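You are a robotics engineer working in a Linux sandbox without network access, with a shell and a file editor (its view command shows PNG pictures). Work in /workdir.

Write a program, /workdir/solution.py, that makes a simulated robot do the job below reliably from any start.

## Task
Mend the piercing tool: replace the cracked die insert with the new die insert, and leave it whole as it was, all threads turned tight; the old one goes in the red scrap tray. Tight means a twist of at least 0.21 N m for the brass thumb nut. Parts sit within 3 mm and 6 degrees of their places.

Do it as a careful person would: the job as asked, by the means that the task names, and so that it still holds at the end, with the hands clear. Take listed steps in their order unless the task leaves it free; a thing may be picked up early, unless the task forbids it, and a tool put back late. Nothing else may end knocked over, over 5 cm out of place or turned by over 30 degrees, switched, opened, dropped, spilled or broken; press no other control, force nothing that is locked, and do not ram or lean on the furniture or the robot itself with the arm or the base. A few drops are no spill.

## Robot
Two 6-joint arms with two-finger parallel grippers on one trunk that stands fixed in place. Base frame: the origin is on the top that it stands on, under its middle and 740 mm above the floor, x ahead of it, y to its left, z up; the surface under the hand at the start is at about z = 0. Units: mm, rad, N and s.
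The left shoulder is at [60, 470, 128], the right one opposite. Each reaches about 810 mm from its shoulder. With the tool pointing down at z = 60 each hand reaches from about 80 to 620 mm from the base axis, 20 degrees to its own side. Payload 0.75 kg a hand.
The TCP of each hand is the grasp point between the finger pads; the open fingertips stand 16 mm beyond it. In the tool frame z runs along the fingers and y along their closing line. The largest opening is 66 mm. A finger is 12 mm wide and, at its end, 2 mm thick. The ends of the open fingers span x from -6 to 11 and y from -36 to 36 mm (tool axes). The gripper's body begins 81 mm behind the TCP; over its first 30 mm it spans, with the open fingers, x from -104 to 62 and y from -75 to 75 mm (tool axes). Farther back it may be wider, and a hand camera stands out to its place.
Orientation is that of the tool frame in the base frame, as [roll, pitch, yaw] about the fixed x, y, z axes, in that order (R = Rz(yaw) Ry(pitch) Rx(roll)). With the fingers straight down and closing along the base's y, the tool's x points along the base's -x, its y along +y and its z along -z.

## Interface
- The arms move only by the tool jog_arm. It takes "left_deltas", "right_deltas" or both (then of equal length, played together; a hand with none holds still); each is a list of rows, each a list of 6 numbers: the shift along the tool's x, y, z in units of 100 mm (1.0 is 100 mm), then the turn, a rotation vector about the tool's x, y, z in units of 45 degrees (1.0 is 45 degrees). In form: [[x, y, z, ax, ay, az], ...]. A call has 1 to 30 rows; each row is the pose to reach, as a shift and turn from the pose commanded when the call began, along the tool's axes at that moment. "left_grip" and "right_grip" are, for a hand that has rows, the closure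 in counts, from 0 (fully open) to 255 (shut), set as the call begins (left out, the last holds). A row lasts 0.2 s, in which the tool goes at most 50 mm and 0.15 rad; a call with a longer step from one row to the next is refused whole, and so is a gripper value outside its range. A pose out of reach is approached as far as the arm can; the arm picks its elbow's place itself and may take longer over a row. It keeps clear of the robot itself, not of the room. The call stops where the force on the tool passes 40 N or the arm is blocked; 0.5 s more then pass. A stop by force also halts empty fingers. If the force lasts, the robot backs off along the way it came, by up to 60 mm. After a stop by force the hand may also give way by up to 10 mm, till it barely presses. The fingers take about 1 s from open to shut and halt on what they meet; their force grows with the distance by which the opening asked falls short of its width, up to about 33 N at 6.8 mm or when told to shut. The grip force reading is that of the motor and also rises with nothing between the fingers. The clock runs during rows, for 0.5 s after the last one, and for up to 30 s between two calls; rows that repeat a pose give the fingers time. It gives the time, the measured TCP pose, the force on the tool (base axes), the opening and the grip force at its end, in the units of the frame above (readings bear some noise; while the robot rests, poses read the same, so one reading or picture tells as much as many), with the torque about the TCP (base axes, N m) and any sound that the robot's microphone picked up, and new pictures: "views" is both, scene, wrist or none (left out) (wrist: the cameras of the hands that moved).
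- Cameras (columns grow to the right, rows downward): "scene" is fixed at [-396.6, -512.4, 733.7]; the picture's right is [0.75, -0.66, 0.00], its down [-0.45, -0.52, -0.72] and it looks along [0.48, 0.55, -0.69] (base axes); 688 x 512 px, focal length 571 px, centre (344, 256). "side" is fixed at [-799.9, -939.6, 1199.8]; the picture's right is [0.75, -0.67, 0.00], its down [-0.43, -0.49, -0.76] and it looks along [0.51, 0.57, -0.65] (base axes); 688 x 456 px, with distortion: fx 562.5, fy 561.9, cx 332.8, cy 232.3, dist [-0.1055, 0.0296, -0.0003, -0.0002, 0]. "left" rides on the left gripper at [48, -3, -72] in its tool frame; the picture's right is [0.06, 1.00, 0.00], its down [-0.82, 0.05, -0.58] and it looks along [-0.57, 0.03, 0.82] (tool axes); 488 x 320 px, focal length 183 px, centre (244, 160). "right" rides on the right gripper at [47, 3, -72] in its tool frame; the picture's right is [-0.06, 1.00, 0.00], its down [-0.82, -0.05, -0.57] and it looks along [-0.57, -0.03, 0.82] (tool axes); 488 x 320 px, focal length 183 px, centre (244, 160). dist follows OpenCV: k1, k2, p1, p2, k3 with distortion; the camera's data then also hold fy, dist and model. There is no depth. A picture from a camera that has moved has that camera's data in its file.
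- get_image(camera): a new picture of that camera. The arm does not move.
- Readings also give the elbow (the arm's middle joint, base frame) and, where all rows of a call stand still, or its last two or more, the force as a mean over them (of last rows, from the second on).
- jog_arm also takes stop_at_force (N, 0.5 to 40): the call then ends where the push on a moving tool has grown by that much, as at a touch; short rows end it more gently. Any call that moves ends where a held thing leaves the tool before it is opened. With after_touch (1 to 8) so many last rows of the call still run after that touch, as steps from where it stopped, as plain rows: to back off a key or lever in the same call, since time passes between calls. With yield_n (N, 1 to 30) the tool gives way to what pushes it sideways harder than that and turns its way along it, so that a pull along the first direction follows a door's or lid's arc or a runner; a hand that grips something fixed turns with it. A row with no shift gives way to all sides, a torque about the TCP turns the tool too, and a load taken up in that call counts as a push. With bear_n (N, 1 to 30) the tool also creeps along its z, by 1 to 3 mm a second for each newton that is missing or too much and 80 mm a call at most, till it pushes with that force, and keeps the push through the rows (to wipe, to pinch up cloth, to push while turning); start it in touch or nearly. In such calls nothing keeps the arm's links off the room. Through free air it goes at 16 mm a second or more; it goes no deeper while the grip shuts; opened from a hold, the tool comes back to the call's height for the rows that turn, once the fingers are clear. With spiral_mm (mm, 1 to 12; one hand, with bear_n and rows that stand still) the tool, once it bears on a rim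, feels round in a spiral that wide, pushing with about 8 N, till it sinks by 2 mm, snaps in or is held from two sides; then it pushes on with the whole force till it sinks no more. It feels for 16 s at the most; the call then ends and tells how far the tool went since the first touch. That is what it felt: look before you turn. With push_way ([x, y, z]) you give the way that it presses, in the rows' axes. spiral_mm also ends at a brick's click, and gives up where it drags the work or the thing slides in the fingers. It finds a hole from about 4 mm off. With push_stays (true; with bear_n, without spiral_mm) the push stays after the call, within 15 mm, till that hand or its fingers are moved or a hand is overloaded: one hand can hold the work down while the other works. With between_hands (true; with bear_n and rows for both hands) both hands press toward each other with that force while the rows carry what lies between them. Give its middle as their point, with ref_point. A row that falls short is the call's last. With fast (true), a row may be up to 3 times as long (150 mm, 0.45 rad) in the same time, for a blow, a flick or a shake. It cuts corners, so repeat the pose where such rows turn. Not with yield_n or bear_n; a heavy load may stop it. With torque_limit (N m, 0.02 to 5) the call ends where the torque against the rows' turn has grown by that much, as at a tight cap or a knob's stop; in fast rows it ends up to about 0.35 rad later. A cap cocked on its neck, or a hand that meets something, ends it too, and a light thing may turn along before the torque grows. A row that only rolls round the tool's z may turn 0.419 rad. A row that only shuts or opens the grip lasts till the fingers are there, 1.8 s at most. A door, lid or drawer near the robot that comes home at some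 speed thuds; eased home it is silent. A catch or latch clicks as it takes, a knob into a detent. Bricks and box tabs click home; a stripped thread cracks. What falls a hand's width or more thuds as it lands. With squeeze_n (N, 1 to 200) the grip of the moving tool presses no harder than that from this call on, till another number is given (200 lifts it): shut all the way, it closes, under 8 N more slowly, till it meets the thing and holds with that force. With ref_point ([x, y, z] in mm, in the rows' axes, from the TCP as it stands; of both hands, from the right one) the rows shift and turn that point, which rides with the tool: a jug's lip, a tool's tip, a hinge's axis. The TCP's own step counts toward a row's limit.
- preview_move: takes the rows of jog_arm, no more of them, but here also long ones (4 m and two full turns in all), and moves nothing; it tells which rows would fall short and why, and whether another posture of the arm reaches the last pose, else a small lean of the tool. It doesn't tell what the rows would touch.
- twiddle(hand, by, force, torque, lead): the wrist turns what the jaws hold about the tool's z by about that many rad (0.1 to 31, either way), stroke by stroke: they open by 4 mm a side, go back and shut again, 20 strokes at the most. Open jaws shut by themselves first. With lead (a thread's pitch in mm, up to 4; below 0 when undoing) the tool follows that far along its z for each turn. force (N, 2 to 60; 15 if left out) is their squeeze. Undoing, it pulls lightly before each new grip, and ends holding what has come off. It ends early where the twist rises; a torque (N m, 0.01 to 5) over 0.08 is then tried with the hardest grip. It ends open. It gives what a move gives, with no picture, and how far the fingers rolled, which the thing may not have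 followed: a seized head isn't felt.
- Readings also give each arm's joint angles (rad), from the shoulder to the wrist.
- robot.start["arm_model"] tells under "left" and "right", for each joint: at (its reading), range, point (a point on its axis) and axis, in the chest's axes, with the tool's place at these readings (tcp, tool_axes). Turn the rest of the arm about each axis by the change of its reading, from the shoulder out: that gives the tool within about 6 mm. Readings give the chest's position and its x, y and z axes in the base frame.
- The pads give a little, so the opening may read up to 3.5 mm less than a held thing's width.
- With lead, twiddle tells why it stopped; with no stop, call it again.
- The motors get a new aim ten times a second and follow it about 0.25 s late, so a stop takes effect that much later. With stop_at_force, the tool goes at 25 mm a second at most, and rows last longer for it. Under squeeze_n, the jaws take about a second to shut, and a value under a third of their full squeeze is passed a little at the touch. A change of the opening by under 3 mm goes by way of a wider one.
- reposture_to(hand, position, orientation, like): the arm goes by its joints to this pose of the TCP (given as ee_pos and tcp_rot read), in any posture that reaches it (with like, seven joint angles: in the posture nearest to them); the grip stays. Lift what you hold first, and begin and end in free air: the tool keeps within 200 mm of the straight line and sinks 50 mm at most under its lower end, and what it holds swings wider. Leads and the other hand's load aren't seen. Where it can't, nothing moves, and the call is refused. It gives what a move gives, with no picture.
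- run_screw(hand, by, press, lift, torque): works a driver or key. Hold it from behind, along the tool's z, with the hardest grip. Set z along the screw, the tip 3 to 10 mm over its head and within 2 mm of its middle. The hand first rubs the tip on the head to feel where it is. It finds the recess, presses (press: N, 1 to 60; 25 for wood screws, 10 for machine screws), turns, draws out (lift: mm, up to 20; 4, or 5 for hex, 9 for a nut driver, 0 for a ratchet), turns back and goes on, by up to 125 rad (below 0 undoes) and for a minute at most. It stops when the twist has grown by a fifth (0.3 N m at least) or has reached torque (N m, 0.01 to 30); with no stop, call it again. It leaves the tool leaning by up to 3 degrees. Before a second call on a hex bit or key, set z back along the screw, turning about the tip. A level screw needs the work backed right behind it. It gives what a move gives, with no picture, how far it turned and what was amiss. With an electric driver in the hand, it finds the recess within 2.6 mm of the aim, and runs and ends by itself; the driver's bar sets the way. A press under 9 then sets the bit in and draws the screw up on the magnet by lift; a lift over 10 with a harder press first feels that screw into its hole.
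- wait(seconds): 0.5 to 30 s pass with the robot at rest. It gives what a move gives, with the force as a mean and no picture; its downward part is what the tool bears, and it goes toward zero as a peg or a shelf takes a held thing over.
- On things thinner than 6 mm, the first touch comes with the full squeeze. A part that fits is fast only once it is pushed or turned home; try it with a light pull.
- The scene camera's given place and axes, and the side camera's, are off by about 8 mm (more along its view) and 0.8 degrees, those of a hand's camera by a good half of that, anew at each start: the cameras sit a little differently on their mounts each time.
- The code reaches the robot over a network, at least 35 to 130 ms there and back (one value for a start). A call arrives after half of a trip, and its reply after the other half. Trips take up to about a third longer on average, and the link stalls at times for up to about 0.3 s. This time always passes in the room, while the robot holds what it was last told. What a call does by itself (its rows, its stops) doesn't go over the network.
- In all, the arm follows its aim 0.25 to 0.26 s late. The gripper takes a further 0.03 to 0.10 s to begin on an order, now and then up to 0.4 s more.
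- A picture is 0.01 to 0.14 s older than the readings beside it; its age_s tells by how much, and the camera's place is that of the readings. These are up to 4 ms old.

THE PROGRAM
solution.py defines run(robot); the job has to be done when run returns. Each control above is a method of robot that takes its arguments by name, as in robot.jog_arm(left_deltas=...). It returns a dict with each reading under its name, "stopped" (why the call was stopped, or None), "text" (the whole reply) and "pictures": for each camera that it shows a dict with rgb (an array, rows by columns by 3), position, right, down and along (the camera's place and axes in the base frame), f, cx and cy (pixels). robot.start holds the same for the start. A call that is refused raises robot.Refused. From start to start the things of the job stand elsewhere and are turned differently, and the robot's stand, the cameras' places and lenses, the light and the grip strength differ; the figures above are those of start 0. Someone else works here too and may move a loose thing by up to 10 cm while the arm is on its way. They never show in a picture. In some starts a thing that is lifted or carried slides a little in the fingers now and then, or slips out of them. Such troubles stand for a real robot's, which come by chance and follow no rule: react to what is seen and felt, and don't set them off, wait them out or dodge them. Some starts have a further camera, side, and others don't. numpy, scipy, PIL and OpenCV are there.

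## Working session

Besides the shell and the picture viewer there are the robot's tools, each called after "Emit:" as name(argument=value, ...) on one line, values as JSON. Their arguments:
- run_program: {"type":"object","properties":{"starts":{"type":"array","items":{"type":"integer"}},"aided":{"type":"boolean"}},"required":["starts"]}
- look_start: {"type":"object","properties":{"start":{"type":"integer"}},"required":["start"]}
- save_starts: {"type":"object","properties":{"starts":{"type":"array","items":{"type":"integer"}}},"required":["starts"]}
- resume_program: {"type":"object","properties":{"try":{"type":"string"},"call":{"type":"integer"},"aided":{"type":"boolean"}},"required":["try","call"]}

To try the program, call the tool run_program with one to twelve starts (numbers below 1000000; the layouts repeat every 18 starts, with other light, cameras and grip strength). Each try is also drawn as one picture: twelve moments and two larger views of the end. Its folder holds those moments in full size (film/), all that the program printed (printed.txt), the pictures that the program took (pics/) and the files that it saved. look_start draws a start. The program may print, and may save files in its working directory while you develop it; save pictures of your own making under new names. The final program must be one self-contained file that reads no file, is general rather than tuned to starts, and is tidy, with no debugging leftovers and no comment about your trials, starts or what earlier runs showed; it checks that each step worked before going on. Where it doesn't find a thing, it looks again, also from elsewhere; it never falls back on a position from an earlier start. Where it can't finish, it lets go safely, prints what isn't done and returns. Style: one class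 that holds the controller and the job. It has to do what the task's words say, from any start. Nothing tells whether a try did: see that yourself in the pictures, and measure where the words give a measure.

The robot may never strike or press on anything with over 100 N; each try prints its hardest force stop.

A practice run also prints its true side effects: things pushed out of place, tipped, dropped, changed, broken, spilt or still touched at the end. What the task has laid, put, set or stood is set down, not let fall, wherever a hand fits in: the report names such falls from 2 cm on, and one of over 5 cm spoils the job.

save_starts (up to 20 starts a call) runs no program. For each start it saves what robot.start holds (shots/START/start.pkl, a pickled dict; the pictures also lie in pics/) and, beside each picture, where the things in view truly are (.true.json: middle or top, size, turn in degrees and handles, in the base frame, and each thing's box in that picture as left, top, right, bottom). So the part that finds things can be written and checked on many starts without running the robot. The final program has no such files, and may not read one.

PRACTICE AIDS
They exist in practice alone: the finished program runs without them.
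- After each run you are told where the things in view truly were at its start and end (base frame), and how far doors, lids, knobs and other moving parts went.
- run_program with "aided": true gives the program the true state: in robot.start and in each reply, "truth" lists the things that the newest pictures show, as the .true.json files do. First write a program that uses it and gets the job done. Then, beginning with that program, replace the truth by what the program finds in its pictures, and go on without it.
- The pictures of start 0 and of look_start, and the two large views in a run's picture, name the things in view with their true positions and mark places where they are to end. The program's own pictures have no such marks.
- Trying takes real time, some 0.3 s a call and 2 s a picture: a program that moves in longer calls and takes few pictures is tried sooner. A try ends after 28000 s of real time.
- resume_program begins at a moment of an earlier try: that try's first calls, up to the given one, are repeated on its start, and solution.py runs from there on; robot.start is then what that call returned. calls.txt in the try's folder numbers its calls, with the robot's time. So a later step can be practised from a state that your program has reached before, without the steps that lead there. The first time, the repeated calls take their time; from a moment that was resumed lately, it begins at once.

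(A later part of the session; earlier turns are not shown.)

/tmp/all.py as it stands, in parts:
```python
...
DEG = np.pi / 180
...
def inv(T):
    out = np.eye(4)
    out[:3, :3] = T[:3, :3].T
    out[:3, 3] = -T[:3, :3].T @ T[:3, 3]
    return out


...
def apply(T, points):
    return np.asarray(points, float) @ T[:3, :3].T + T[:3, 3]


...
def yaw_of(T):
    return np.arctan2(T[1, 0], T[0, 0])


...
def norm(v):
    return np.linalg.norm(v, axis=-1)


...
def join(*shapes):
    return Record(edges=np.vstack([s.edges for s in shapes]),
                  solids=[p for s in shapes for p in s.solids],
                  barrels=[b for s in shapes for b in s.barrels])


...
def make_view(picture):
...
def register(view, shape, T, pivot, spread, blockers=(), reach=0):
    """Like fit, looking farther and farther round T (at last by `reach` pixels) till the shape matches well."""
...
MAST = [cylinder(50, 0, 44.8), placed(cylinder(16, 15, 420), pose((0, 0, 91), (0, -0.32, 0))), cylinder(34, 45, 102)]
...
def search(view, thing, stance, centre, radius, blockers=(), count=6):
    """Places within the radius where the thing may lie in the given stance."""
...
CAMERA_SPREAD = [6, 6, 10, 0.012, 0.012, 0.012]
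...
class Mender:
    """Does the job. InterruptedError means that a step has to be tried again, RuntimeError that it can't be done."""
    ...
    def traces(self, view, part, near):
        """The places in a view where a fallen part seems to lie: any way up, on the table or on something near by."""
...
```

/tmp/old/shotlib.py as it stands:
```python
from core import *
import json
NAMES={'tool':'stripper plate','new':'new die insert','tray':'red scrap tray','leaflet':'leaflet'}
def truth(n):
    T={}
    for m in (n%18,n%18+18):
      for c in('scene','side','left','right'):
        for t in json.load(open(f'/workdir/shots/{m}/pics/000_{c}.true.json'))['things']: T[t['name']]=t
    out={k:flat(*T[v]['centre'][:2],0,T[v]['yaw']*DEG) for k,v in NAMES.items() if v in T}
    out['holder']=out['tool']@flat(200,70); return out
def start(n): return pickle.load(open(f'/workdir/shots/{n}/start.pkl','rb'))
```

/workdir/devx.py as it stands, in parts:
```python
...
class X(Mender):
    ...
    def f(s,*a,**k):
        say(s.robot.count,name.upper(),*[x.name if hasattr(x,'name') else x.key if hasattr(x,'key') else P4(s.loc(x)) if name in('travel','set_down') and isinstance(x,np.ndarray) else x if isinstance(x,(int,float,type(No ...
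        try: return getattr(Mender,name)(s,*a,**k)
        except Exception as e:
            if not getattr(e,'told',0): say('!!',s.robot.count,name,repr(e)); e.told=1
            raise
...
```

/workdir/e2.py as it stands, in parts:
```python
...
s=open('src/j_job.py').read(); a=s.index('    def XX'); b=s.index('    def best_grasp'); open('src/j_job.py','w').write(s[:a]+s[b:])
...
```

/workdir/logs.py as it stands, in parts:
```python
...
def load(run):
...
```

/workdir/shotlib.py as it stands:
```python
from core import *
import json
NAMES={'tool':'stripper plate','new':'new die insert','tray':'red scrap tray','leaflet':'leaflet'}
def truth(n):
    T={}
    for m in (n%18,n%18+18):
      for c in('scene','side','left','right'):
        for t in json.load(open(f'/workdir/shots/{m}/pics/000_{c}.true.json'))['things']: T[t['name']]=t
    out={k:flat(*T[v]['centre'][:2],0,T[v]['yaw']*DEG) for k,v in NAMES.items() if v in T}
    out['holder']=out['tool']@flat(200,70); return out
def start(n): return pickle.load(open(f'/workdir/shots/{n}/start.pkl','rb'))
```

```bash
cd /workdir
cat > rep2.py <<'E'
import re,sys,glob
for d in sorted(glob.glob(f'/workdir/runs/{int(sys.argv[1]):03d}_*'+(sys.argv[2] if len(sys.argv)>2 else ''))):
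    o='== '+d[-7:]
    for l in open(d+'/dev.txt'):
        if l.startswith('!! DROP'): o+='\n '+l[8:11].upper()
        elif m:=re.search(r'recognise .* (True|False) \[(.*?)\] yaw \S+ tilt (\d+)(?: TRUE \[(.*?)\] yaw \S+ tilt (\d+))?',l):
            e=[float(x) for x in m[2].split()]
            o+=' [%s'%('z%.0f t%s'%(e[2],m[3]) if m[1]=='True' else 'no')
            if m[4]: t=[float(x) for x in m[4].split(',')]; o+='/z%.0f t%s d%.0f'%(t[2],m[5],((e[0]-t[0])**2+(e[1]-t[1])**2)**.5)
            o+=']'
        elif m:=re.search(r"^(\d+) PICK .*\('(\w).*', (.*), (.*)\)",l):
            if not o.endswith(('OK','FAIL')): o+=' %s:%s%s'%(m[1],m[2].upper(),m[4])
        elif l.startswith('!! OK'): o+=' OK'
        elif l.startswith('!! FAIL'): o+=' FAIL'
        elif m:=re.search(r"^!! (\d+) (\w+) (.*)",l):
            k=[v for w,v in (('slipped','slip'),('force','FORCE'),('get down','nodown'),("isn't where",'gone'),('missed','missed'),('no hand','nohand'),('no room','noroom'),('nowhere','unseen'),('steps far','STEP'),('clear way','noway'),('sticks','sticks')) if w in m[3]]
            o+=' !%s@%s'%(k[0] if k else m[3][:60],m[2][:4]) if k!=['slip'] or m[2]!='put' or not o[-3:].isupper() else ''
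    print(o)
E
python3 rep2.py 21
```

```text
== start47 OK
 PUN [z12 t90/z11 t91 d38] 44:R90 62:R40 OK
 FIR [z6 t0/z8 t180 d39] 192:R0 !nodown@pick 203:R0 !nodown@pick 214:R0 OK
 SEC [no/z8 t180 d1] [z8 t31/z8 t180 d36] 348:R-15 !FORCE@pick 358:R0 OK
 STR [z7 t0/z6 t0 d36] 403:R-30 !nodown@pick 414:R30 !nodown@pick 426:R-15 !STEP@trav 430:R-15 !STEP@trav 434:R-15 !STEP@trav 438:R-15 !STEP@trav 442:R-15 !STEP@trav FAIL
== start48 OK
 PUN [z11 t90/z11 t91 d3] 39:R-60 62:R40 OK
 FIR [z73 t29/z67 t0 d2] 210:R0 !slip@pick [no/z67 t0 d10] [no/z67 t0 d10] [no/z67 t0 d28] [no/z67 t0 d28] [z15 t90/z14 t90 d2] 243:R90 263:R-50 OK
 SEC [no/z8 t0 d24] [z28 t11/z8 t0 d8] 392:R0 !gone@pick [no/z8 t0 d24] [no/z8 t0 d24] [no/z8 t0 d7] [no/z8 t0 d7] [no/z8 t0 d17] [z27 t21/z8 t0 d9] 416:R0 OK
 STR [no/z18 t90 d100] [z29 t27/z18 t90 d200] 464:R0 !gone@pick [no/z18 t90 d626] [no/z18 t90 d626] [no/z18 t90 d690] [no/z18 t90 d690] [no/z18 t90 d70] [z46 t16/z18 t90 d30] 495:L15 !gone@pick [no/z18 t90 d690] [no/z18 t90 d690] [no/z18 t90 d634] [no/z18 t90 d634] [no/z18 t90 d57] [no/z18 t90 d57] [no/z18 t90 d64] [no/z18 t90 d64] [no/z18 t90 d241] [no/z18 t90 d241] [no/z18 t90 d254] [z34 t28/z18 t90 d100] !nohand@brin FAIL
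== start50 OK
 PUN [no/z25 t0 d469] [no/z25 t0 d469] [no/z25 t0 d14] [no/z25 t0 d14] [no/z25 t0 d13] [no/z25 t0 d13] [no/z25 t0 d8] [no/z25 t0 d8] [no/z25 t0 d84] [no/z25 t0 d84] [no/z25 t0 d67] [no/z25 t0 d67] !unseen@loca FAIL
 FIR [z76 t0/z74 t0 d6] 231:R0 OK
 SEC [no/z8 t0 d10] [no/z8 t0 d10] [z10 t90/z14 t90 d10] 363:L-50 !FORCE@pick 371:L-50 !FORCE@set_ [no] [no] [z4 t11] 405:L-15 !FORCE@pick 416:L0 !FORCE@pick 426:R0 !nodown@pick 439:L0 OK
 STR [z6 t0] !nohand@brin FAIL
== start55 OK
 PUN [no/z45 t0 d6] [no/z45 t0 d6] [no/z45 t0 d26] [no/z45 t0 d26] [no/z45 t0 d44] [no/z45 t0 d44] [no/z45 t0 d334] [no/z45 t0 d334] [no/z45 t0 d22] [no/z45 t0 d22] [no/z45 t0 d386] [no/z45 t0 d386] !unseen@loca FAIL !FORCE@scre 192:L0
 FIR [z75 t0/z74 t0 d2] 236:L0 OK
 SEC [z4 t0/z8 t180 d6] 360:L0 !FORCE@pick 371:L0 !FORCE@pick 382:L0 !FORCE@pick 391:L0 !FORCE@pick 401:L0 !FORCE@pick 412:L0 !FORCE@pick 423:L0 [z4 t0] 450:L0 !missed@pick FAIL
 STR [z6 t0] !nohand@brin FAIL
== start56 OK
 PUN [z13 t90/z11 t91 d6] 37:R-90 55:R90 75:R-105 95:R105 113:R-120 132:R90 !InterruptedError("the punch didn't get to its place")@brin 154:L-50 OK
 FIR [z71 t0/z67 t0 d1] 311:R0 !gone@pick [z76 t90/z67 t0 d5] 321:R-50 !gone@pick [z74 t25/z67 t0 d3] 331:R0 !slip@trav [z74 t90/z67 t0 d4] 350:R-50 !gone@pick [z74 t34/z67 t0 d2] 360:R0 !nodown@pick 372:L0 !gone@pick [z71 t0/z67 t0 d2] 386:R0 !gone@pick FAIL
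 SEC [z4 t0/z8 t0 d6] 496:R0 OK
 STR [z52 t0/z53 t0 d3] 541:L0 OK
 CRA [z16 t0/z13 t0 d2] OK
 NEW [z9 t0/z9 t0 d4] 603:R0 OK
== start59 OK
 PUN [no/z68 t0 d4] [no/z68 t0 d4] [no/z68 t0 d16] [no/z68 t0 d16] [no/z68 t0 d301] [no/z68 t0 d301] [no/z68 t0 d191] [no/z68 t0 d191] [no/z68 t0 d7] [no/z68 t0 d7] !unseen@loca FAIL
 FIR [z28 t180/z33 t180 d2] 208:R130 !FORCE@pick 215:R180 !slip@trav [z39 t49/z38 t49 d4] 237:R0 OK
 SEC [no/z8 t0 d9] [no/z8 t0 d9] [z15 t90/z14 t90 d2] 371:L60 391:L-50 OK
 STR [z6 t0/z6 t0 d4] 434:L0 OK
 CRA [z40 t13/z40 t14 d3] 475:L0 OK
 NEW [z6 t0/z9 t180 d4] 519:R0 OK
== start63 OK
 PUN [z12 t90/z11 t91 d6] 37:R-50 OK
 FIR [z8 t0/z8 t0 d4] 167:R0 !FORCE@pick 177:R0 OK
 SEC [z8 t180/z16 t134 d3] 300:L180 !gone@pick [z8 t10/z16 t134 d3] 311:R0 !nodown@pick 323:R0 !FORCE@pick 332:R0 !FORCE@pick 341:L0 !FORCE@pick 350:R15 !FORCE@pick 362:L15 !FORCE@pick FAIL
 STR [no/z19 t11 d222] [no/z19 t11 d222] [no/z19 t11 d123] [z39 t25/z19 t11 d230] 405:R0 !gone@pick [no/z19 t11 d271] [no/z19 t11 d271] [z19 t14/z19 t11 d6] 421:R15 OK
 CRA [no/z57 t72 d24] [no/z57 t72 d24] [no/z57 t72 d7] [no/z57 t72 d7] [z18 t22/z57 t72 d34] !nohand@brin FAIL
== start71 OK
 PUN [z10 t90/z11 t91 d3] 36:R-90 55:R-50 OK
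 FIR [no/z67 t0 d19] [no/z67 t0 d19] [z75 t0/z74 t0 d1] 210:R0 OK
 SEC [no/z8 t0 d7] [no/z8 t0 d7] [z72 t18/z74 t0 d3] 343:L0 OK
 STR [z6 t0/z6 t0 d0] 389:R0 OK
 CRA [z20 t90/z9 t180 d154] 430:L-90 !gone@pick [z8 t0/z9 t180 d0] 438:L0 456:L0 474:L0 494:L0 512:L15 531:L15 !FORCE@trav !FORCE@trav !FORCE@trav !FORCE@trav !FORCE@trav !FORCE@trav FAIL
```

```bash
cd /workdir; head -32 runs/021_start47/dev.txt | cut -c1-200; for s in 48 50 55 56 59 63 71; do echo == $s; grep -E "leaflet" runs/021_start$s/dev.txt | tail -1; grep "sightings piercing" runs/021_start$s/dev.txt | cut -c1-100; done
```

```text
0 SURVEY cpu 1
   leaflet 0.81 (400.9 32.1 0.0 | -101.1)
   leaflet 0.81 (400.9 32.1 0.0 | -101.1)
   leaflet 0.81 (400.9 32.1 0.0 | -101.1)
   leaflet 0.81 (400.9 32.1 0.0 | -101.1)
0 REST left cpu 3
0 TRAVEL left (363.2 405.5 190.0 | 168.0) cpu 3
     1 move l 14 (363.2 405.5 190.0 | 168.0) miss [ 0.7  1.1 -0.2  0.1  0.1  0.2] Fz 5 o 65.9
1 REST right cpu 3
1 TRAVEL right (363.2 -405.5 190.0 | -168.0) cpu 3
     2 move r 11 (363.2 -405.5 190.0 | -168.0) miss [-0.8  0.3 -1.8 -0.2  0.5  0.1] Fz -1 o 65.9
   leaflet 0.90 (398.0 27.1 0.0 | -100.8)
   leaflet 0.90 (398.0 27.1 0.0 | -100.8)
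4 LOCATE piercing tool  cpu 5
   sightings piercing tool ['0.89 (179.4 1.3 -0.0 | 90.5)']
   sightings piercing tool ['0.92 (197.7 -32.7 -0.0 | 89.6)']
   sightings piercing tool ['0.90 (179.5 1.1 -0.0 | 90.5)']
   sightings piercing tool ['0.92 (180.8 -0.9 0.0 | 89.5)', '0.53 (181.1 40.1 0.0 | 89.7)']
4 VISIT piercing tool  cpu 16
4 REST right cpu 16
4 TRAVEL left (40.0 0.3 176.4 | 0.4) cpu 16
     5 move l 19 (40.0 0.3 176.4 | 0.4) miss [ 0.5  0.9 -2.5  0.1 -0.3 -0.1] Fz -2 o 65.9
     6 look l 0.89 422 [ 16.2 -34.5  -2.    0.2  -0.3  -3.2]
6 LOCATE scrap tray  cpu 16
   sightings scrap tray ['0.72 (174.2 263.0 0.0 | 90.3)']
   sightings scrap tray ['0.54 (197.6 182.6 0.0 | 89.7)', '0.66 (197.3 215.3 0.0 | 90.5)', '0.70 (177.4 195.1 0.0 | -179.4)']
   sightings scrap tray ['0.72 (174.7 258.7 0.0 | 90.5)', '0.52 (175.0 232.3 0.0 | 92.6)']
   sightings scrap tray ['0.88 (182.7 260.4 -0.0 | 89.3)', '0.71 (182.4 227.0 -0.0 | 89.6)']
6 VISIT scrap tray  cpu 22
6 REST right cpu 22
6 TRAVEL left (293.3 -22.9 114.5 | -89.6) cpu 22
     7 move l 18 (293.3 -22.9 114.5 | -89.6) miss [-0.8 -0.5  1.2 -0.2  0.3  0. ] Fz 4 o 65.9
== 48
   leaflet 0.89 (360.6 -48.3 0.0 | -97.9)
   sightings piercing tool ['0.92 (130.9 0.7 0.0 | 90.3)']
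   sightings piercing tool ['0.86 (130.8 0.9 -0.0 | 89.6)']
   sightings piercing tool ['0.91 (130.6 0.2 -0.0 | 90.3)']
   sightings piercing tool ['0.85 (129.3 0.1 -0.0 | 89.6)']
== 50
   leaflet 0.89 (427.9 -119.7 0.0 | -78.7)
   sightings piercing tool ['0.89 (182.0 -4.7 0.0 | 88.3)']
   sightings piercing tool ['0.82 (179.6 -0.8 -0.0 | 89.7)', '0.54 (180.1 37.7 -0.0 | 90.0)']
   sightings piercing tool ['0.89 (182.0 -4.8 0.0 | 88.2)']
   sightings piercing tool ['0.89 (179.7 -0.7 -0.0 | 89.7)', '0.54 (180.1 37.4 -0.0 | 90.3)']
== 55
   leaflet 0.80 (-196.1 0.7 0.0 | 96.2)
   sightings piercing tool ['0.92 (121.1 51.9 0.0 | 90.8)']
   sightings piercing tool ['0.84 (119.3 51.7 -0.0 | 90.6)']
   sightings piercing tool ['0.91 (117.2 66.3 -0.0 | 89.8)']
   sightings piercing tool ['0.83 (118.9 51.3 -0.0 | 90.6)']
== 56
   leaflet 0.93 (443.7 -136.2 0.0 | -105.5)
   sightings piercing tool ['0.92 (181.0 -47.7 -0.1 | 91.2)']
   sightings piercing tool ['0.83 (182.7 -49.1 0.0 | 90.2)']
   sightings piercing tool ['0.92 (181.1 -47.8 -0.1 | 91.1)']
   sightings piercing tool ['0.82 (183.0 -49.2 0.0 | 90.3)']
== 59
   leaflet 0.89 (439.6 -84.2 0.0 | -86.5)
   sightings piercing tool ['0.93 (179.6 -52.9 -0.0 | 89.0)']
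   sightings piercing tool ['0.85 (179.8 -49.4 -0.0 | 90.3)']
   sightings piercing tool ['0.93 (179.6 -52.9 -0.0 | 89.1)']
   sightings piercing tool ['0.73 (179.5 -49.9 -0.0 | 90.0)']
== 63
   leaflet 0.89 (428.4 -95.2 0.0 | -75.4)
   sightings piercing tool ['0.91 (177.9 -50.5 -0.0 | 89.4)']
   sightings piercing tool ['0.89 (180.5 -53.1 0.0 | 89.2)']
   sightings piercing tool ['0.91 (180.3 -49.4 -0.0 | 90.1)']
   sightings piercing tool ['0.88 (180.7 -53.1 0.0 | 89.1)']
== 71
   leaflet 0.87 (456.4 -93.7 0.0 | -80.7)
   sightings piercing tool ['0.71 (186.9 -44.4 0.0 | 89.9)']
   sightings piercing tool ['0.81 (179.9 -50.9 -0.0 | 89.8)']
   sightings piercing tool ['0.70 (186.9 -44.4 0.0 | 89.9)']
   sightings piercing tool ['0.85 (180.0 -50.8 -0.0 | 89.8)']
```

```bash
cd /workdir; export OMP_NUM_THREADS=1
cat > t34.py <<'E'
from shotlib import *
from multiprocessing import Pool
cv2.setNumThreads(1)
def job(d):
    n=int(d.split('start')[1]); L=load(d); t=truth(n)['tool']; o='%d:'%n
    st=dict(L[0][3]); st['pictures']={c:pic(d,L[0],c) for c in st['pictures']}
    m=Mender(Record(start=st))
    for c in m.cameras:
      for e in [e for e in L if c in e[3]['pictures']][:2]:
        v=make_view(pic(d,e,c)); f=register(v,join(*MAST),inv(v.T),np.eye(4),CAMERA_SPREAD,reach=25)
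        g=register(v,m.tool.shape,inv(v.T)@t,np.eye(4),CAMERA_SPREAD,reach=40); E=[]
        for T in (v.T,inv(f.T)):
            P=(T@g.T)[:3,3]; P=P-(P-T[:3,3])*P[2]/(P[2]-T[2,3]); E.append(norm(P-t[:3,3]))
        o+=' | %s %.2f %3d %2.0f>%2.0f'%(c[:2],f.score,f.support,*E)+('?' if g.score<.6 else ' ')
    return o
print(*Pool(2).map(job,sorted(glob.glob('runs/019*')+glob.glob('runs/02*'))),sep='\n')
E
python3 t34.py; for d in runs/019* runs/02*; do echo -n "${d: -2} "; grep -m1 "look l.*\[" $d/dev.txt | cut -c12-70 | tr '\n' ' '; grep -m1 "look r.*\[" $d/dev.txt | cut -c12-70; done
```

```text
36: | sc 0.82 426 23> 3  | sc 0.81 423 23> 2  | si 0.83 154 27> 2  | si 0.82 150 27> 3 
37: | sc 0.70 359 26> 2  | sc 0.70 361 26> 2  | si 0.56 232  8> 1  | si 0.82 334  8> 1 
40: | sc 0.65 193 16> 0  | sc 0.64 191 16> 1  | si 0.75 344 18> 2  | si 0.75 347 17> 2 
45: | sc 0.72 227 10> 3  | sc 0.72 226 10> 3  | si 0.71 191 18> 3  | si 0.73 197 18> 3 
49: | sc 0.81 478 60> 5  | sc 0.80 471 60> 5  | si 0.73 325  5> 1  | si 0.72 324  5> 1 
52: | sc 0.53 159 12>107  | sc 0.62 185 12>107  | si 0.41 127 12> 6  | si 0.62 199 12>34 
38: | sc 0.78 511  5> 2  | sc 0.79 517  5> 2  | si 0.72 120  8> 2  | si 0.72 119  8> 2 
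39: | sc 0.77 377  2> 3  | sc 0.78 378  2> 3  | si 0.79 291  9> 1  | si 0.79 293  9> 1 
41: | sc 0.74 428  2> 2  | sc 0.74 429  2> 2  | si 0.79 251 16> 1  | si 0.78 251 16> 1 
42: | sc 0.76 392 15> 3  | sc 0.76 393 15> 3  | si 0.80 164  1> 0  | si 0.80 164  1> 0 
43: | sc 0.79 316 22> 3  | sc 0.79 316 22> 3  | si 0.92  98 12> 3  | si 0.92  98 12> 3 
44: | sc 0.81 209  9> 1  | sc 0.81 209  9> 1  | si 0.75 360  3> 3  | si 0.74 354  3> 3 
46: | sc 0.76 477 11> 2  | sc 0.77 483 11> 3  | si 0.78 178  7> 0  | si 0.79 178  7> 0 
51: | sc 0.79 368 30> 3  | sc 0.69 329 30> 3  | si 0.80 359  6> 2  | si 0.80 358  6> 2 
70: | sc 0.45 141  5> 2  | sc 0.45 140  5> 2  | si 0.43 128 13> 9  | si 0.64 186 13> 3 
47: | sc 0.76 312 32> 1  | sc 0.75 308 32> 1  | si 0.67 233  3>41  | si 0.84 320  3> 2 
48: | sc 0.78 329 15> 1  | sc 0.79 334 15> 1  | si 0.77 164 14> 1  | si 0.76 164 14> 1 
50: | sc 0.76 406 18> 5  | sc 0.77 407 18> 5  | si 0.84 165 15> 1  | si 0.84 166 15> 1 
55: | sc 0.73 284 16> 1  | sc 0.46 181 16>100  | si 0.68 270  9> 2  | si 0.70 275  9> 1 
56: | sc 0.76 490  2> 2  | sc 0.76 485  2> 2  | si 0.81 171 11> 3  | si 0.80 170 11> 3 
59: | sc 0.74 404 13> 3  | sc 0.74 403 13> 3  | si 0.80 258 10> 0  | si 0.80 259  9> 1?
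63: | sc 0.75 325 28> 2  | sc 0.77 341 28> 1  | si 0.75 331 11> 3  | si 0.75 328 11> 3 
71: | sc 0.58 163  9> 1  | sc 0.58 163  9> 2  | si 0.78 233 18> 1  | si 0.77 231 18> 1 
36  l 0.89 439 [ 1.3  2.8  3.7  0.5 -0.8  3.3]  r 0.92 455 [ 0.9 -2.8  0.5 -1.3  3.2  2.9]
37 k l 0.93 486 [-7.5 -5.4 -0.3 -1.4 -0.6 -0.5]  r 0.93 486 [-3.9  4.8  0.9  0.7  0.7 -1.3]
40  l 0.89 467 [ 2.5 -5.8  0.1  0.3 -2.4 -4.1]  r 0.86 442 [-0.3 -2.6  1.   0.3  0.1 -1.9]
45  l 0.88 452 [4.3 7.1 6.  0.7 2.5 0.1]  r 0.93 481 [ 0.6 -3.6  3.1  0.2  3.4 -0.1]
49  l 0.89 474 [-5.1  3.6  3.3 -1.9  3.3  2.8]  r 0.91 434 [ 5.3  6.   0.3 -0.3 -1.7  2.1]
52  l 0.88 524 [-7.6 -6.9  0.8  2.3 -3.3 -2.3]  r 0.89 503 [-7.6 -7.1 -1.1 -1.9 -0.5 -1.6]
38  l 0.81 398 [-5.5  3.6  6.7 -2.4  4.   1.9]  r 0.89 443 [ 0.1  5.7  1.8  0.6 -0.5  0.4]
39  l 0.85 432 [ 1.1 -3.2  2.2 -0.5  0.4 -1.7] k r 0.92 460 [-1.5 -2.   2.5  0.2  0.3 -2. ]
41  l 0.92 458 [3.7 5.7 4.1 1.9 2.2 0.7]  r 0.90 457 [-4.6  5.   2.3  1.1 -1.3 -1.7]
42  l 0.89 433 [ 3.5 -6.6  0.9  0.4 -2.7 -3. ] k r 0.87 443 [-2.7 -0.6  0.6  1.  -0.  -1.8]
43  l 0.82 397 [ 0.7 10.2  1.1  1.6  2.6  3.5]  r 0.91 466 [ 4.7  1.2 -2.2 -1.5 -1.3  1.2]
44  l 0.92 445 [ 9.3  3.   0.6  2.9  0.1 -2.6]  r 0.92 467 [-9.5  3.2  1.8  2.2  2.4 -3.3]
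46  l 0.86 445 [ 0.7  1.  -1.2  1.1 -2.   6.4] k r 0.89 469 [ 1.8  3.2  0.1 -0.3 -1.   5.5]
51  l 0.88 458 [ 3.1 -6.5 -0.1 -0.7 -6.  -3.1]  r 0.85 410 [ 7.6 -6.7  2.8 -1.5  2.6 -4.6]
70  l 0.88 549 [-1.6 -2.3  0.3  2.4 -3.3 -2.4]  r 0.87 510 [-1.2 -3.1 -1.2 -1.9 -0.5 -1.6]
47  l 0.89 422 [ 16.2 -34.5  -2.    0.2  -0.3  -3.2] k r 0.93 462 [ 19.8 -31.2   0.   -0.9  -2.1  -0.4]
48 k l 0.91 459 [-3.2 -3.3  3.3 -1.5  0.4 -0.3]  r 0.91 481 [ 2.2  1.5  0.2 -0.3 -0.9 -2.6]
50  l 0.91 469 [ 4.2 -6.1  1.7  0.5 -0.9 -4.9]  r 0.91 464 [ 2.3 -0.1 -0.1 -1.  -3.4  2.5]
55 k l 0.89 456 [-5.5 -4.1  0.2 -1.9 -0.6 -0.5]  r 0.81 412 [-2.   4.3  1.5  1.   0.7 -1.4]
56  l 0.87 436 [-5.1  2.5  7.1 -1.7  4.   1.8]  r 0.92 490 [-0.1  5.8  1.2  0.2 -0.5  0.4]
59  l 0.84 400 [4.1 6.  4.6 1.4 2.2 0.6]  r 0.87 440 [-3.4  3.3  2.7  1.4 -1.3 -1.7]
63  l 0.80 400 [-0.4  6.5  5.5  0.3  2.4 -0.7]  r 0.82 426 [-4.4 -5.1  3.5  0.5  3.4 -1.2]
71  l 0.78 362 [-1.2 10.8  2.6 -0.5  4.3 -2.2]  r 0.88 452 [ 1.5 -2.   2.4 -0.  -0.7  0.3]
```

```bash
cd /workdir; export OMP_NUM_THREADS=1; cat t20.py; python3 - <<'E'
from shotlib import *
for d in sorted(glob.glob('runs/019*')+glob.glob('runs/02*')):
    n=int(d.split('start')[1]); t=truth(n).get('leaflet'); M=re.findall(r'   leaflet (\S+) (?:\((\S+) (\S+) \S+ \| (\S+)\)|False)',open(d+'/dev.txt').read()); m=M[-1]
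    print(n,[x[0] for x in M],(apply(inv(t),(float(m[1]),float(m[2]),0))[:2].round(),round(float(m[3])-yaw_of(t)/DEG)) if t is not None else m)
E
```

```text
from t17 import *
import time,sys
from multiprocessing import Pool
cv2.setNumThreads(1)
def prep(s,c):
    v=make_view(s['pictures'][c]); sc=0
    for h in ('left','right'):
        ch=make_chain(s,h); P=posture(ch,readpose(s,h)[None],hand_balls(66))
        if h==c: mask_fingers(v,inv(readpose(s,h))@v.T,66); continue
        for p,r in zip(apply(inv(v.T),P.centres[0]),P.radii):
            if p[2]>r: cover(v,p+r*ROUND)
    if c in('scene','side'):
        f=register(v,join(*MAST),inv(v.T),np.eye(4),[6,6,10,.012,.012,.012],reach=25); sc=f.score
        if f.score>.5 and f.support>60: v.T=inv(f.T)
    for sh in MAST+[placed(a,flat(60,y)) for a in ARM_FOOT for y in(-470,470)]: cover(v,apply(inv(v.T),sh.edges[::4,:3]))
    v.sc=sc; return v
def job(n):
    s=start(n); t=truth(n); V={c:prep(s,c) for c in s['pictures']}; o='%2d'%n
    for c in ('scene','side','left','right'):
        t0=time.time(); b=search_leaflet(V[c]); ref=t.get('leaflet',np.eye(4))
        e=lambda T:'%4.0f %4.0f %4.0f'%(*(inv(ref)@T)[:2,3],yaw_of(inv(ref)@T)/DEG)
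        o+=' | %.2f '%b.merit+e(b.T)
    return o+' %.1fs\n'%(time.time()-t0)
if __name__=='__main__': print(''.join(Pool(2).map(job,range(36))))
36 ['0.85', '0.85', '0.85', '0.85', '0.89', '0.94'] (array([-3.,  7.]), 0)
37 ['0.65', '0.78', '0.78', '0.78', '0.78', '0.83'] ('0.83', '-190.7', '1.8', '95.3')
40 ['0.84', '0.87', '0.87', '0.87', '0.90', '0.90'] (array([-11.,  15.]), 0)
45 ['0.75', '0.80', '0.80', '0.80', '0.86', '0.91'] (array([0., 4.]), 0)
49 ['0.81', '0.81', '0.81', '0.81', '0.88', '0.89'] (array([-9., -1.]), 0)
52 ['0.73', '0.83', '0.83', '0.83', '0.83', '0.88'] (array([-8., 14.]), 0)
38 ['0.84', '0.85', '0.85', '0.85', '0.85', '0.93'] (array([-5.,  5.]), 0)
39 ['0.83', '0.83', '0.83', '0.83', '0.89', '0.91'] (array([0., 3.]), 0)
41 ['0.81', '0.81', '0.81', '0.81', '0.89', '0.89'] (array([-3., -4.]), -1)
42 ['0.84', '0.84', '0.84', '0.84', '0.88', '0.90'] (array([0., 2.]), 0)
43 ['0.85', '0.85', '0.85', '0.85', '0.91', '0.94'] (array([ 4., -1.]), -1)
44 ['0.84', '0.88', '0.88', '0.88', '0.90', '0.90'] (array([-3.,  1.]), -1)
46 ['0.79', '0.81', '0.81', '0.81', '0.87', '0.93'] (array([0., 4.]), 0)
51 ['0.83', '0.83', '0.83', '0.83', '0.84', '0.84'] ('0.84', '-202.2', '49.0', '101.3')
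70 ['0.77', '0.82', '0.82', '0.82', '0.82', '0.87'] (array([5., 6.]), 0)
47 ['0.81', '0.81', '0.81', '0.81', '0.90', '0.90'] (array([ 1., -1.]), 0)
48 ['0.87', '0.87', '0.87', '0.87', '0.89', '0.89'] (array([1., 1.]), 0)
50 ['0.87', '0.87', '0.87', '0.87', '0.89', '0.89'] (array([ 7., -2.]), -2)
55 ['0.80', '0.80', '0.80', '0.80', '0.80', '0.80'] ('0.80', '-196.1', '0.7', '96.2')
56 ['0.86', '0.91', '0.91', '0.91', '0.91', '0.93'] (array([-3.,  7.]), 0)
59 ['0.82', '0.82', '0.82', '0.82', '0.89', '0.89'] (array([ 0., -0.]), -2)
63 ['0.79', '0.85', '0.85', '0.85', '0.85', '0.89'] (array([2., 2.]), -1)
71 ['0.73', '0.74', '0.74', '0.74', '0.87', '0.87'] (array([2., 2.]), -1)
```

```bash
cd /workdir; for x in "63 167" "63 323" "55 360" "50 363" "59 208"; do set -- $x; echo "== $x"; awk "/^$2 PICK/,/^!!/" runs/021_start$1/dev.txt | grep -v REST | cut -c1-150; done
```

```text
== 63 167
167 PICK first thumb nut ('right', 270, 0) cpu 129
167 TRAVEL right (-132.9 48.1 63.5 | -179.4) cpu 129
     168 move r 1 (-132.9 48.1 63.5 | -179.4) miss [ 1.5 -0.4  0.9 -0.2 -0.2 -0. ] Fz 2 o 65.7
     169 look r 0.74 403 [-0.3 -0.3  0.6 -0.1 -0.  -0. ]
       measure first thumb nut True 0.94 78 [ 0.5  3.5 -5.7  2.3 -2.4  0. ] (128.8 -179.4 -5.7 | 0.0) TRUE [132.0, -181.0, 8.0] yaw -71.0 tilt 0
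     170 move r 5 (-129.5 47.7 34.8 | -179.4) miss [-0.4 -0.5 -0.5  0.  -0.1 -0.1] Fz 0 o 42.9
     171 look r 0.68 253 [ 0.1 -0.9  0.4 -0.1  0.4  0.1]
       measure first thumb nut True 0.77 61 [ 0.8  1.7 -0.5  7.3 -1.9  0. ] (129.5 -177.7 -6.3 | 0.0) TRUE [132.0, -181.0, 8.0] yaw -71.0 tilt 0
     172 move r 4 (-127.7 46.9 16.3 | -179.4) miss [ 1.1  0.7  1.1 -0.1  0.1  0.1] Fz 3 o 42.9
     173 move r 2 (-127.7 46.9 12.3 | -179.4) miss [ 1.1  0.5  5.2 -0.1 -0.5  0.3] Fz 17 o 42.9
     174 move r 2 (-127.7 46.9 12.3 | -179.4) miss [ 1.   0.5  5.3 -0.2 -0.5  0.3] Fz 25 o 43.3
   # 175 ['stopped in row 5 (right hand): the force on the tool passed its limit at 42 N (the readings are from after the stop); the commanded pose is
!! 175 pick InterruptedError('the right arm was stopped: stopped in row 5 (right hand): the force on the tool passed its limit at 42 N (the readings a
== 63 323
323 PICK second thumb nut ('right', 210, 0) cpu 237
323 TRAVEL right (30.3 -119.1 65.3 | 121.1) cpu 237
     325 move r 38 (30.3 -119.1 65.3 | 121.1) miss [-1.8 -0.4 -4.1  0.6  0.8 -0.1] Fz -2 o 66.1
     326 look r 0.00 0 None
       measure second thumb nut True 0.77 72 [-3.   4.4 -1.4  7.2 11.6  0. ] (297.1 -10.5 2.8 | 5.4) TRUE [297.0, -13.0, 15.0] yaw -63.0 tilt 144
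     327 move r 4 (32.9 -119.9 41.3 | 123.2) miss [ 1.9  0.7  3.  -0.7 -0.6  0.6] Fz 1 o 42.9
     328 look r 0.92 32 None
       measure second thumb nut True 0.78 56 [  1.   -3.8  -7.   -0.4 -10.2   0. ] (297.9 -10.6 -5.2 | 0.8) TRUE [298.0, -13.0, 8.0] yaw -54.0 tilt 18
     329 move r 7 (32.8 -117.5 15.2 | 119.8) miss [-0.4 -0.6 10.8  0.2 -0.5 -0.8] Fz 17 o 42.9
   # 330 ['stopped in row 6 (right hand): the force on the tool passed its limit at 55 N (the readings are from after the stop); the commanded pose is
!! 330 pick InterruptedError('the right arm was stopped: stopped in row 6 (right hand): the force on the tool passed its limit at 55 N (the readings a
== 55 360
360 PICK second thumb nut ('left', 120, 0) cpu 382
360 TRAVEL left (204.9 -76.9 59.4 | 29.2) cpu 382
     361 move l 4 (204.9 -76.9 59.4 | 29.2) miss [-1.3 -0.8  1.   0.1  0.2  0.2] Fz 0 o 65.8
     362 look l 0.00 0 None
       measure second thumb nut True 0.83 71 [ 0.2 -1.5 -1.1 -1.  -1.  -0. ] (195.4 256.3 -5.2 | -0.0) TRUE [197.0, 252.0, 8.0] yaw -122.0 tilt 180
     363 move l 4 (203.4 -77.1 35.3 | 29.2) miss [0.  1.2 1.3 0.2 0.1 0.2] Fz -3 o 42.9
     364 look l 0.00 0 None
       measure second thumb nut True 0.82 83 [-0.8  0.7  0.1  4.9  3.6  0. ] (194.6 257.0 -5.0 | -0.0) TRUE [197.0, 252.0, 8.0] yaw -122.0 tilt 180
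     365 move l 4 (204.1 -76.3 17.4 | 29.2) miss [-0.7 -0.5  0.8  0.1  0.1 -0. ] Fz -2 o 42.9
     366 move l 2 (204.1 -76.3 13.4 | 29.2) miss [-0.5 -0.5  3.2 -0.1  0.4  0.1] Fz 13 o 42.9
     367 move l 2 (204.1 -76.3 13.4 | 29.2) miss [-0.5 -0.4  3.2 -0.3  0.4  0.1] Fz 14 o 42.9
     368 move l 2 (204.1 -76.3 13.4 | 29.2) miss [-0.5 -0.5  3.2 -0.2  0.5 -0.1] Fz 29 o 42.9
   # 369 ['stopped in row 4 (left hand): the force on the tool passed its limit at 40 N (the readings are from after the stop); the commanded pose is 
!! 369 pick InterruptedError('the left arm was stopped: stopped in row 4 (left hand): the force on the tool passed its limit at 40 N (the readings are
== 50 363
363 PICK second thumb nut ('left', 180, -50) cpu 410
363 TRAVEL left (172.9 -1.7 63.7 | 98.3) cpu 410
     364 move l 13 (172.9 -1.7 63.7 | 98.3) miss [-1.8 -0.2 -0.6 -0.3  0.1 -0. ] Fz 0 o 65.6
     365 look l 0.86 168 [ 0.6  3.5  1.1 -0.1  0.1 -0.2]
       measure second thumb nut True 0.83 43 [ 0.4  0.8 -2.2 -1.   2.2  0. ] (168.6 166.4 10.0 | 8.0) TRUE [170.0, 171.0, 14.0] yaw 99.0 tilt 90
     366 move l 4 (173.7 0.6 40.3 | 99.4) miss [-0.7 -0.9  4.7  0.4  0.2  0.7] Fz 11 o 43.8
     367 look l 0.82 167 [-1.1 -0.1 -2.2 -0.6 -0.2  0.2]
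       measure second thumb nut True 0.83 48 [ 0.6 -0.  -0.6 -1.1  3.4  0. ] (168.0 166.3 9.5 | 7.9) TRUE [170.0, 171.0, 14.0] yaw 99.0 tilt 90
     368 move l 5 (173.9 1.3 21.7 | 100.4) miss [-11.3  -1.2  16.4   0.1   1.6   2. ] Fz 33 o 43.8
   # 369 ['stopped in row 4 (left hand): the force on the tool passed its limit at 43 N (the readings are from after the stop); the commanded pose is 
!! 369 pick InterruptedError('the left arm was stopped: stopped in row 4 (left hand): the force on the tool passed its limit at 43 N (the readings are
== 59 208
208 PICK first thumb nut ('right', 0, 130) cpu 318
208 TRAVEL right (-35.6 -32.3 85.1 | -89.1) cpu 318
     209 move r 22 (-35.6 -32.3 85.1 | -89.1) miss [-1.2 -0.2 -1.2 -0.1  0.5 -0.3] Fz -1 o 66.0
     210 look r 0.85 556 [-0.5  0.5  0.  -0.3 -0.7  0.3]
       measure first thumb nut True 0.86 89 [ 6.1 -0.8 -2.  -1.5 -0.4 -0. ] (204.9 -89.8 37.9 | 180.0) TRUE [212.0, -87.0, 33.0] yaw 165.0 tilt 180
     211 move r 4 (-36.5 -26.2 64.2 | -89.1) miss [ 0.3 -4.7  6.   0.1 -0.6 -0.6] Fz 12 o 43.2
     212 look r 0.82 581 [ 0.9  0.2  0.  -0.1  0.3  0.2]
       measure first thumb nut True 0.77 76 [ 0.5  0.4 -0.2 -1.  -0.5  0. ] (204.3 -89.5 38.1 | 180.0) TRUE [212.0, -87.0, 33.0] yaw 165.0 tilt 180
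   # 213 ['stopped in row 7 (right hand): the force on the tool passed its limit at 40 N (the readings are from after the stop); the commanded pose is
!! 213 pick InterruptedError('the right arm was stopped: stopped in row 7 (right hand): the force on the tool passed its limit at 40 N (the readings a
```

```bash
cd /workdir; awk '/^438 PICK/,/^456 PICK/' runs/021_start71/dev.txt | grep -v REST | cut -c1-170; awk '/^531 PICK/,0' runs/021_start71/dev.txt | grep -v REST | cut -c1-170 | head -32; echo; awk '/^426 PICK/,/^434/' runs/021_start47/dev.txt | cut -c1-150; grep -B4 "^426 PICK" runs/021_start47/dev.txt | cut -c1-150
```

```text
438 PICK cracked die insert ('left', 270, 0) cpu 438
438 TRAVEL left (154.0 -52.8 63.8 | 20.5) cpu 438
     439 move l 5 (154.0 -52.8 63.8 | 20.5) miss [-0.9 -2.4  0.  -0.1  0.1  0.2] Fz 1 o 65.6
     440 look l 1.00 91 [-0.6  1.2  1.5  0.1 -0.3  0.2]
       measure cracked die insert True 0.90 183 [-0.2 -0.   0.6 -0.6  0.   0. ] (233.6 103.0 -0.6 | -159.7) TRUE [233.0, 103.0, 9.0] yaw 21.0 tilt 180
     441 move l 4 (154.1 -53.0 41.4 | 20.5) miss [-0.1 -0.1  0.5 -0.1 -0.1  0.1] Fz -1 o 65.6
     442 look l 1.00 91 [-0.4  1.3  0.9  0.2 -0.4  0.2]
       measure cracked die insert True 0.89 182 [ 0.2  0.3  0.  -0.5 -0.1 -0.1] (233.6 102.7 -0.6 | -159.8) TRUE [233.0, 103.0, 9.0] yaw 21.0 tilt 180
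     443 move l 4 (153.7 -53.0 23.4 | 20.5) miss [ 0.5  0.4 -0.6 -0.1  0.   0.2] Fz -1 o 65.6
     444 move l 2 (153.7 -53.0 19.4 | 20.5) miss [-0.2  0.3  0.2  0.1 -0.1  0.2] Fz -1 o 65.6
     446 move l 7 (153.2 -52.9 61.6 | 20.5) miss [-0.1 -0.3 -3.1  0.  -0.3  0.1] Fz -5 o 55.4
     447 look l 1.00 74 None
       held 0.93 163 [-0.4  0.   0.1  0.1  0.3 -0.1] at [ 0.1  0.  20.3] TRUE [233.0, 103.0, 48.0] yaw 21.0 tilt 180
447 PARK left cpu 439
447 PUT left None True cpu 439
447 TRAVEL left (-0.1 75.0 62.3 | 89.9) cpu 439
     448 move l 14 (-0.1 75.0 62.3 | 89.9) miss [ 1.4  0.8  1.3  0.  -0.1 -0. ] Fz -8 o 55.4
     449 look l 0.94 187 [ 0.6 -0.4 -0.7  0.3  0.1  0.3]
       held 0.97 177 [-0.   0.  -0.1 -0.  -0.1  0.1] at [ 0.1  0.  20.2] TRUE [104.0, -49.0, 52.0] yaw 90.0 tilt 180
449 SET_DOWN left (0.0 75.0 0.0 | 180.0) cpu 439
     450 move l 6 (-0.1 75.0 28.2 | 90.1) miss [-1.9 -0.2 -0.1 -0.1  0.2  0. ] Fz -2 o 55.4
     451 touch l 5 (-0.1 75.0 19.2 | 90.1) miss [-0.   0.4  1.3 -0.1  0.1  0. ] Fz 7 o 55.4
     452 touch l 3 (-0.1 75.0 15.7 | 90.1) miss [-0.3  0.4  4.6 -0.1  0.2  0. ] Fz 11 o 55.4
452 LET_GO left cpu 440
     455 move l 7 (0.3 75.3 61.1 | 90.1) miss [ 0.8 -0.2 -1.6 -0.1 -0.1 -0.1] Fz -3 o 65.9
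     456 look l 0.92 332 [-0.6 -0.4 -0.1  0.3 -0.1  0.2]
       measure cracked die insert True 0.93 193 [-0.1 -0.3  0.  -0.  -0.   0.1] (104.4 -50.8 0.1 | -90.1) TRUE [105.0, -51.0, 9.0] yaw 90.0 tilt 180
456 PICK cracked die insert ('left', 270, 0) cpu 440
531 PICK cracked die insert ('left', 0, 15) cpu 448
531 TRAVEL left (-2.6 90.3 63.6 | -0.1) cpu 448
     532 move l 18 (-2.6 90.3 63.6 | -0.1) miss [-0.8 -0.5  0.2  0.2  0.1 -0. ] Fz -0 o 65.9
     533 look l 0.85 431 [-0.8 -0.7 -0.   0.4 -0.2  0.2]
       measure cracked die insert True 0.95 160 [-0.   0.4  0.5 -0.  -0.2  0.4] (89.2 -50.9 0.5 | 90.1) TRUE [90.0, -51.0, 9.0] yaw -90.0 tilt 180
     534 move l 4 (-2.7 90.7 41.1 | 0.3) miss [-0.3  0.1 -0.3  0.  -0.1 -0.1] Fz 2 o 49.9
     535 look l 0.91 257 [-0.4 -0.2  0.2  0.4  0.1  0.2]
       measure cracked die insert True 0.96 170 [ 0.1  0.1  0.2 -0.1 -0.2 -0. ] (89.2 -50.9 0.7 | 90.1) TRUE [90.0, -51.0, 9.0] yaw -90.0 tilt 180
     536 move l 4 (-2.6 90.8 23.4 | 0.3) miss [ 1.  -0.4 -0.  -0.2  0.2 -0.1] Fz -3 o 49.9
     537 move l 2 (-2.6 90.8 19.4 | 0.3) miss [-0.5 -0.5  2.1 -0.2  0.2 -0.1] Fz 1 o 49.9
     538 move l 1 (-2.6 90.8 19.4 | 0.3) miss [-0.1  0.4 -0.9  0.1  0.1 -0. ] Fz 1 o 49.9
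     540 move l 7 (-2.5 91.2 60.1 | 0.3) miss [-0.  -0.1 -3.4  0.2 -0.1 -0.1] Fz 0 o 35.8
     541 look l 0.92 354 [-0.8 -0.6  1.   0.   0.1  0.2]
       held 0.98 147 [-0.4  0.1  0.6  0.   0.1 -0.1] at [-2.8  0.1 17.9] TRUE [89.0, -51.0, 48.0] yaw -90.0 tilt 180
541 PARK left cpu 448
541 PUT left None True cpu 448
541 TRAVEL left (-0.1 88.1 60.0 | 89.9) cpu 448
   # 542 ['stopped in row 7 (left hand): the force on the tool passed its limit at 40 N (the readings are from after the stop); the commanded pose is now the measured one
!! 542 travel InterruptedError('the left arm was stopped: stopped in row 7 (left hand): the force on the tool passed its limit at 40 N (the readings are from after the st
542 RECOVER cpu 449
     543 move l 7 (-2.4 91.3 98.3 | 14.3) miss [ 0.2 -1.  -2.9 -0.2 -0.4 -0.4] Fz -2 o 35.8
543 PARK left cpu 449
543 PUT left None True cpu 449
543 TRAVEL left (-0.1 88.1 60.0 | 89.9) cpu 449
   # 544 ['stopped in row 5 (left hand): the force on the tool passed its limit at 40 N (the readings are from after the stop); the commanded pose is now the measured one
!! 544 travel InterruptedError('the left arm was stopped: stopped in row 5 (left hand): the force on the tool passed its limit at 40 N (the readings are from after the st
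544 RECOVER cpu 449
     545 move l 5 (-1.6 91.7 110.0 | 22.4) miss [  5.3   0.7 -10.3  -0.1  -0.8  -0. ] Fz -3 o 35.8
545 PARK left cpu 449
545 PUT left None True cpu 449
545 TRAVEL left (-0.1 88.1 60.0 | 89.9) cpu 449
   # 546 ['stopped in row 4 (left hand): the force on the tool passed its limit at 40 N (the readings are from after the stop); the commanded pose is now the measured one

426 PICK stripper plate ('right', 180, -15) cpu 260
426 REST left cpu 260
426 TRAVEL right (-28.7 129.1 67.7 | 167.1) cpu 260
   # 427 ["right hand out of reach, approached as far as the arm can: row 7 (row 7: the arm would meet the robot's body; short by 4.0 mm and 0.087 rad
!! 428 travel Refused('row 1 steps farther than a row can; nothing moved')
428 RECOVER cpu 260
     430 move r 2 (-48.6 124.9 125.0 | -46.5) miss [ 0.6  1.4 -3.  -0.1  0.1 -0.1] Fz -1 o 63.6
430 BRING stripper plate None cpu 260
430 PICK stripper plate ('right', 180, -15) cpu 261
430 REST left cpu 261
430 TRAVEL right (-28.7 129.1 67.7 | 167.1) cpu 261
   # 431 ["right hand out of reach, approached as far as the arm can: row 2 (row 2: the arm would meet the robot's body; short by 6.0 mm and 0.052 rad
!! 432 travel Refused('row 1 steps farther than a row can; nothing moved')
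432 RECOVER cpu 261
     434 move r 1 (-48.3 126.4 127.3 | -47.0) miss [ 0.9 -0.2 -0.   0.1  0.1 -0.6] Fz -2 o 63.6
434 BRING stripper plate None cpu 261
!! 424 pick InterruptedError("the hand doesn't get down to the stripper plate")
424 RECOVER cpu 259
     426 move r 7 (-37.2 116.9 118.5 | -25.8) miss [-0.4  0.2 -9.3 -0.1  0.8 -0.1] Fz -2 o 63.6
426 BRING stripper plate None cpu 259
426 PICK stripper plate ('right', 180, -15) cpu 260
```

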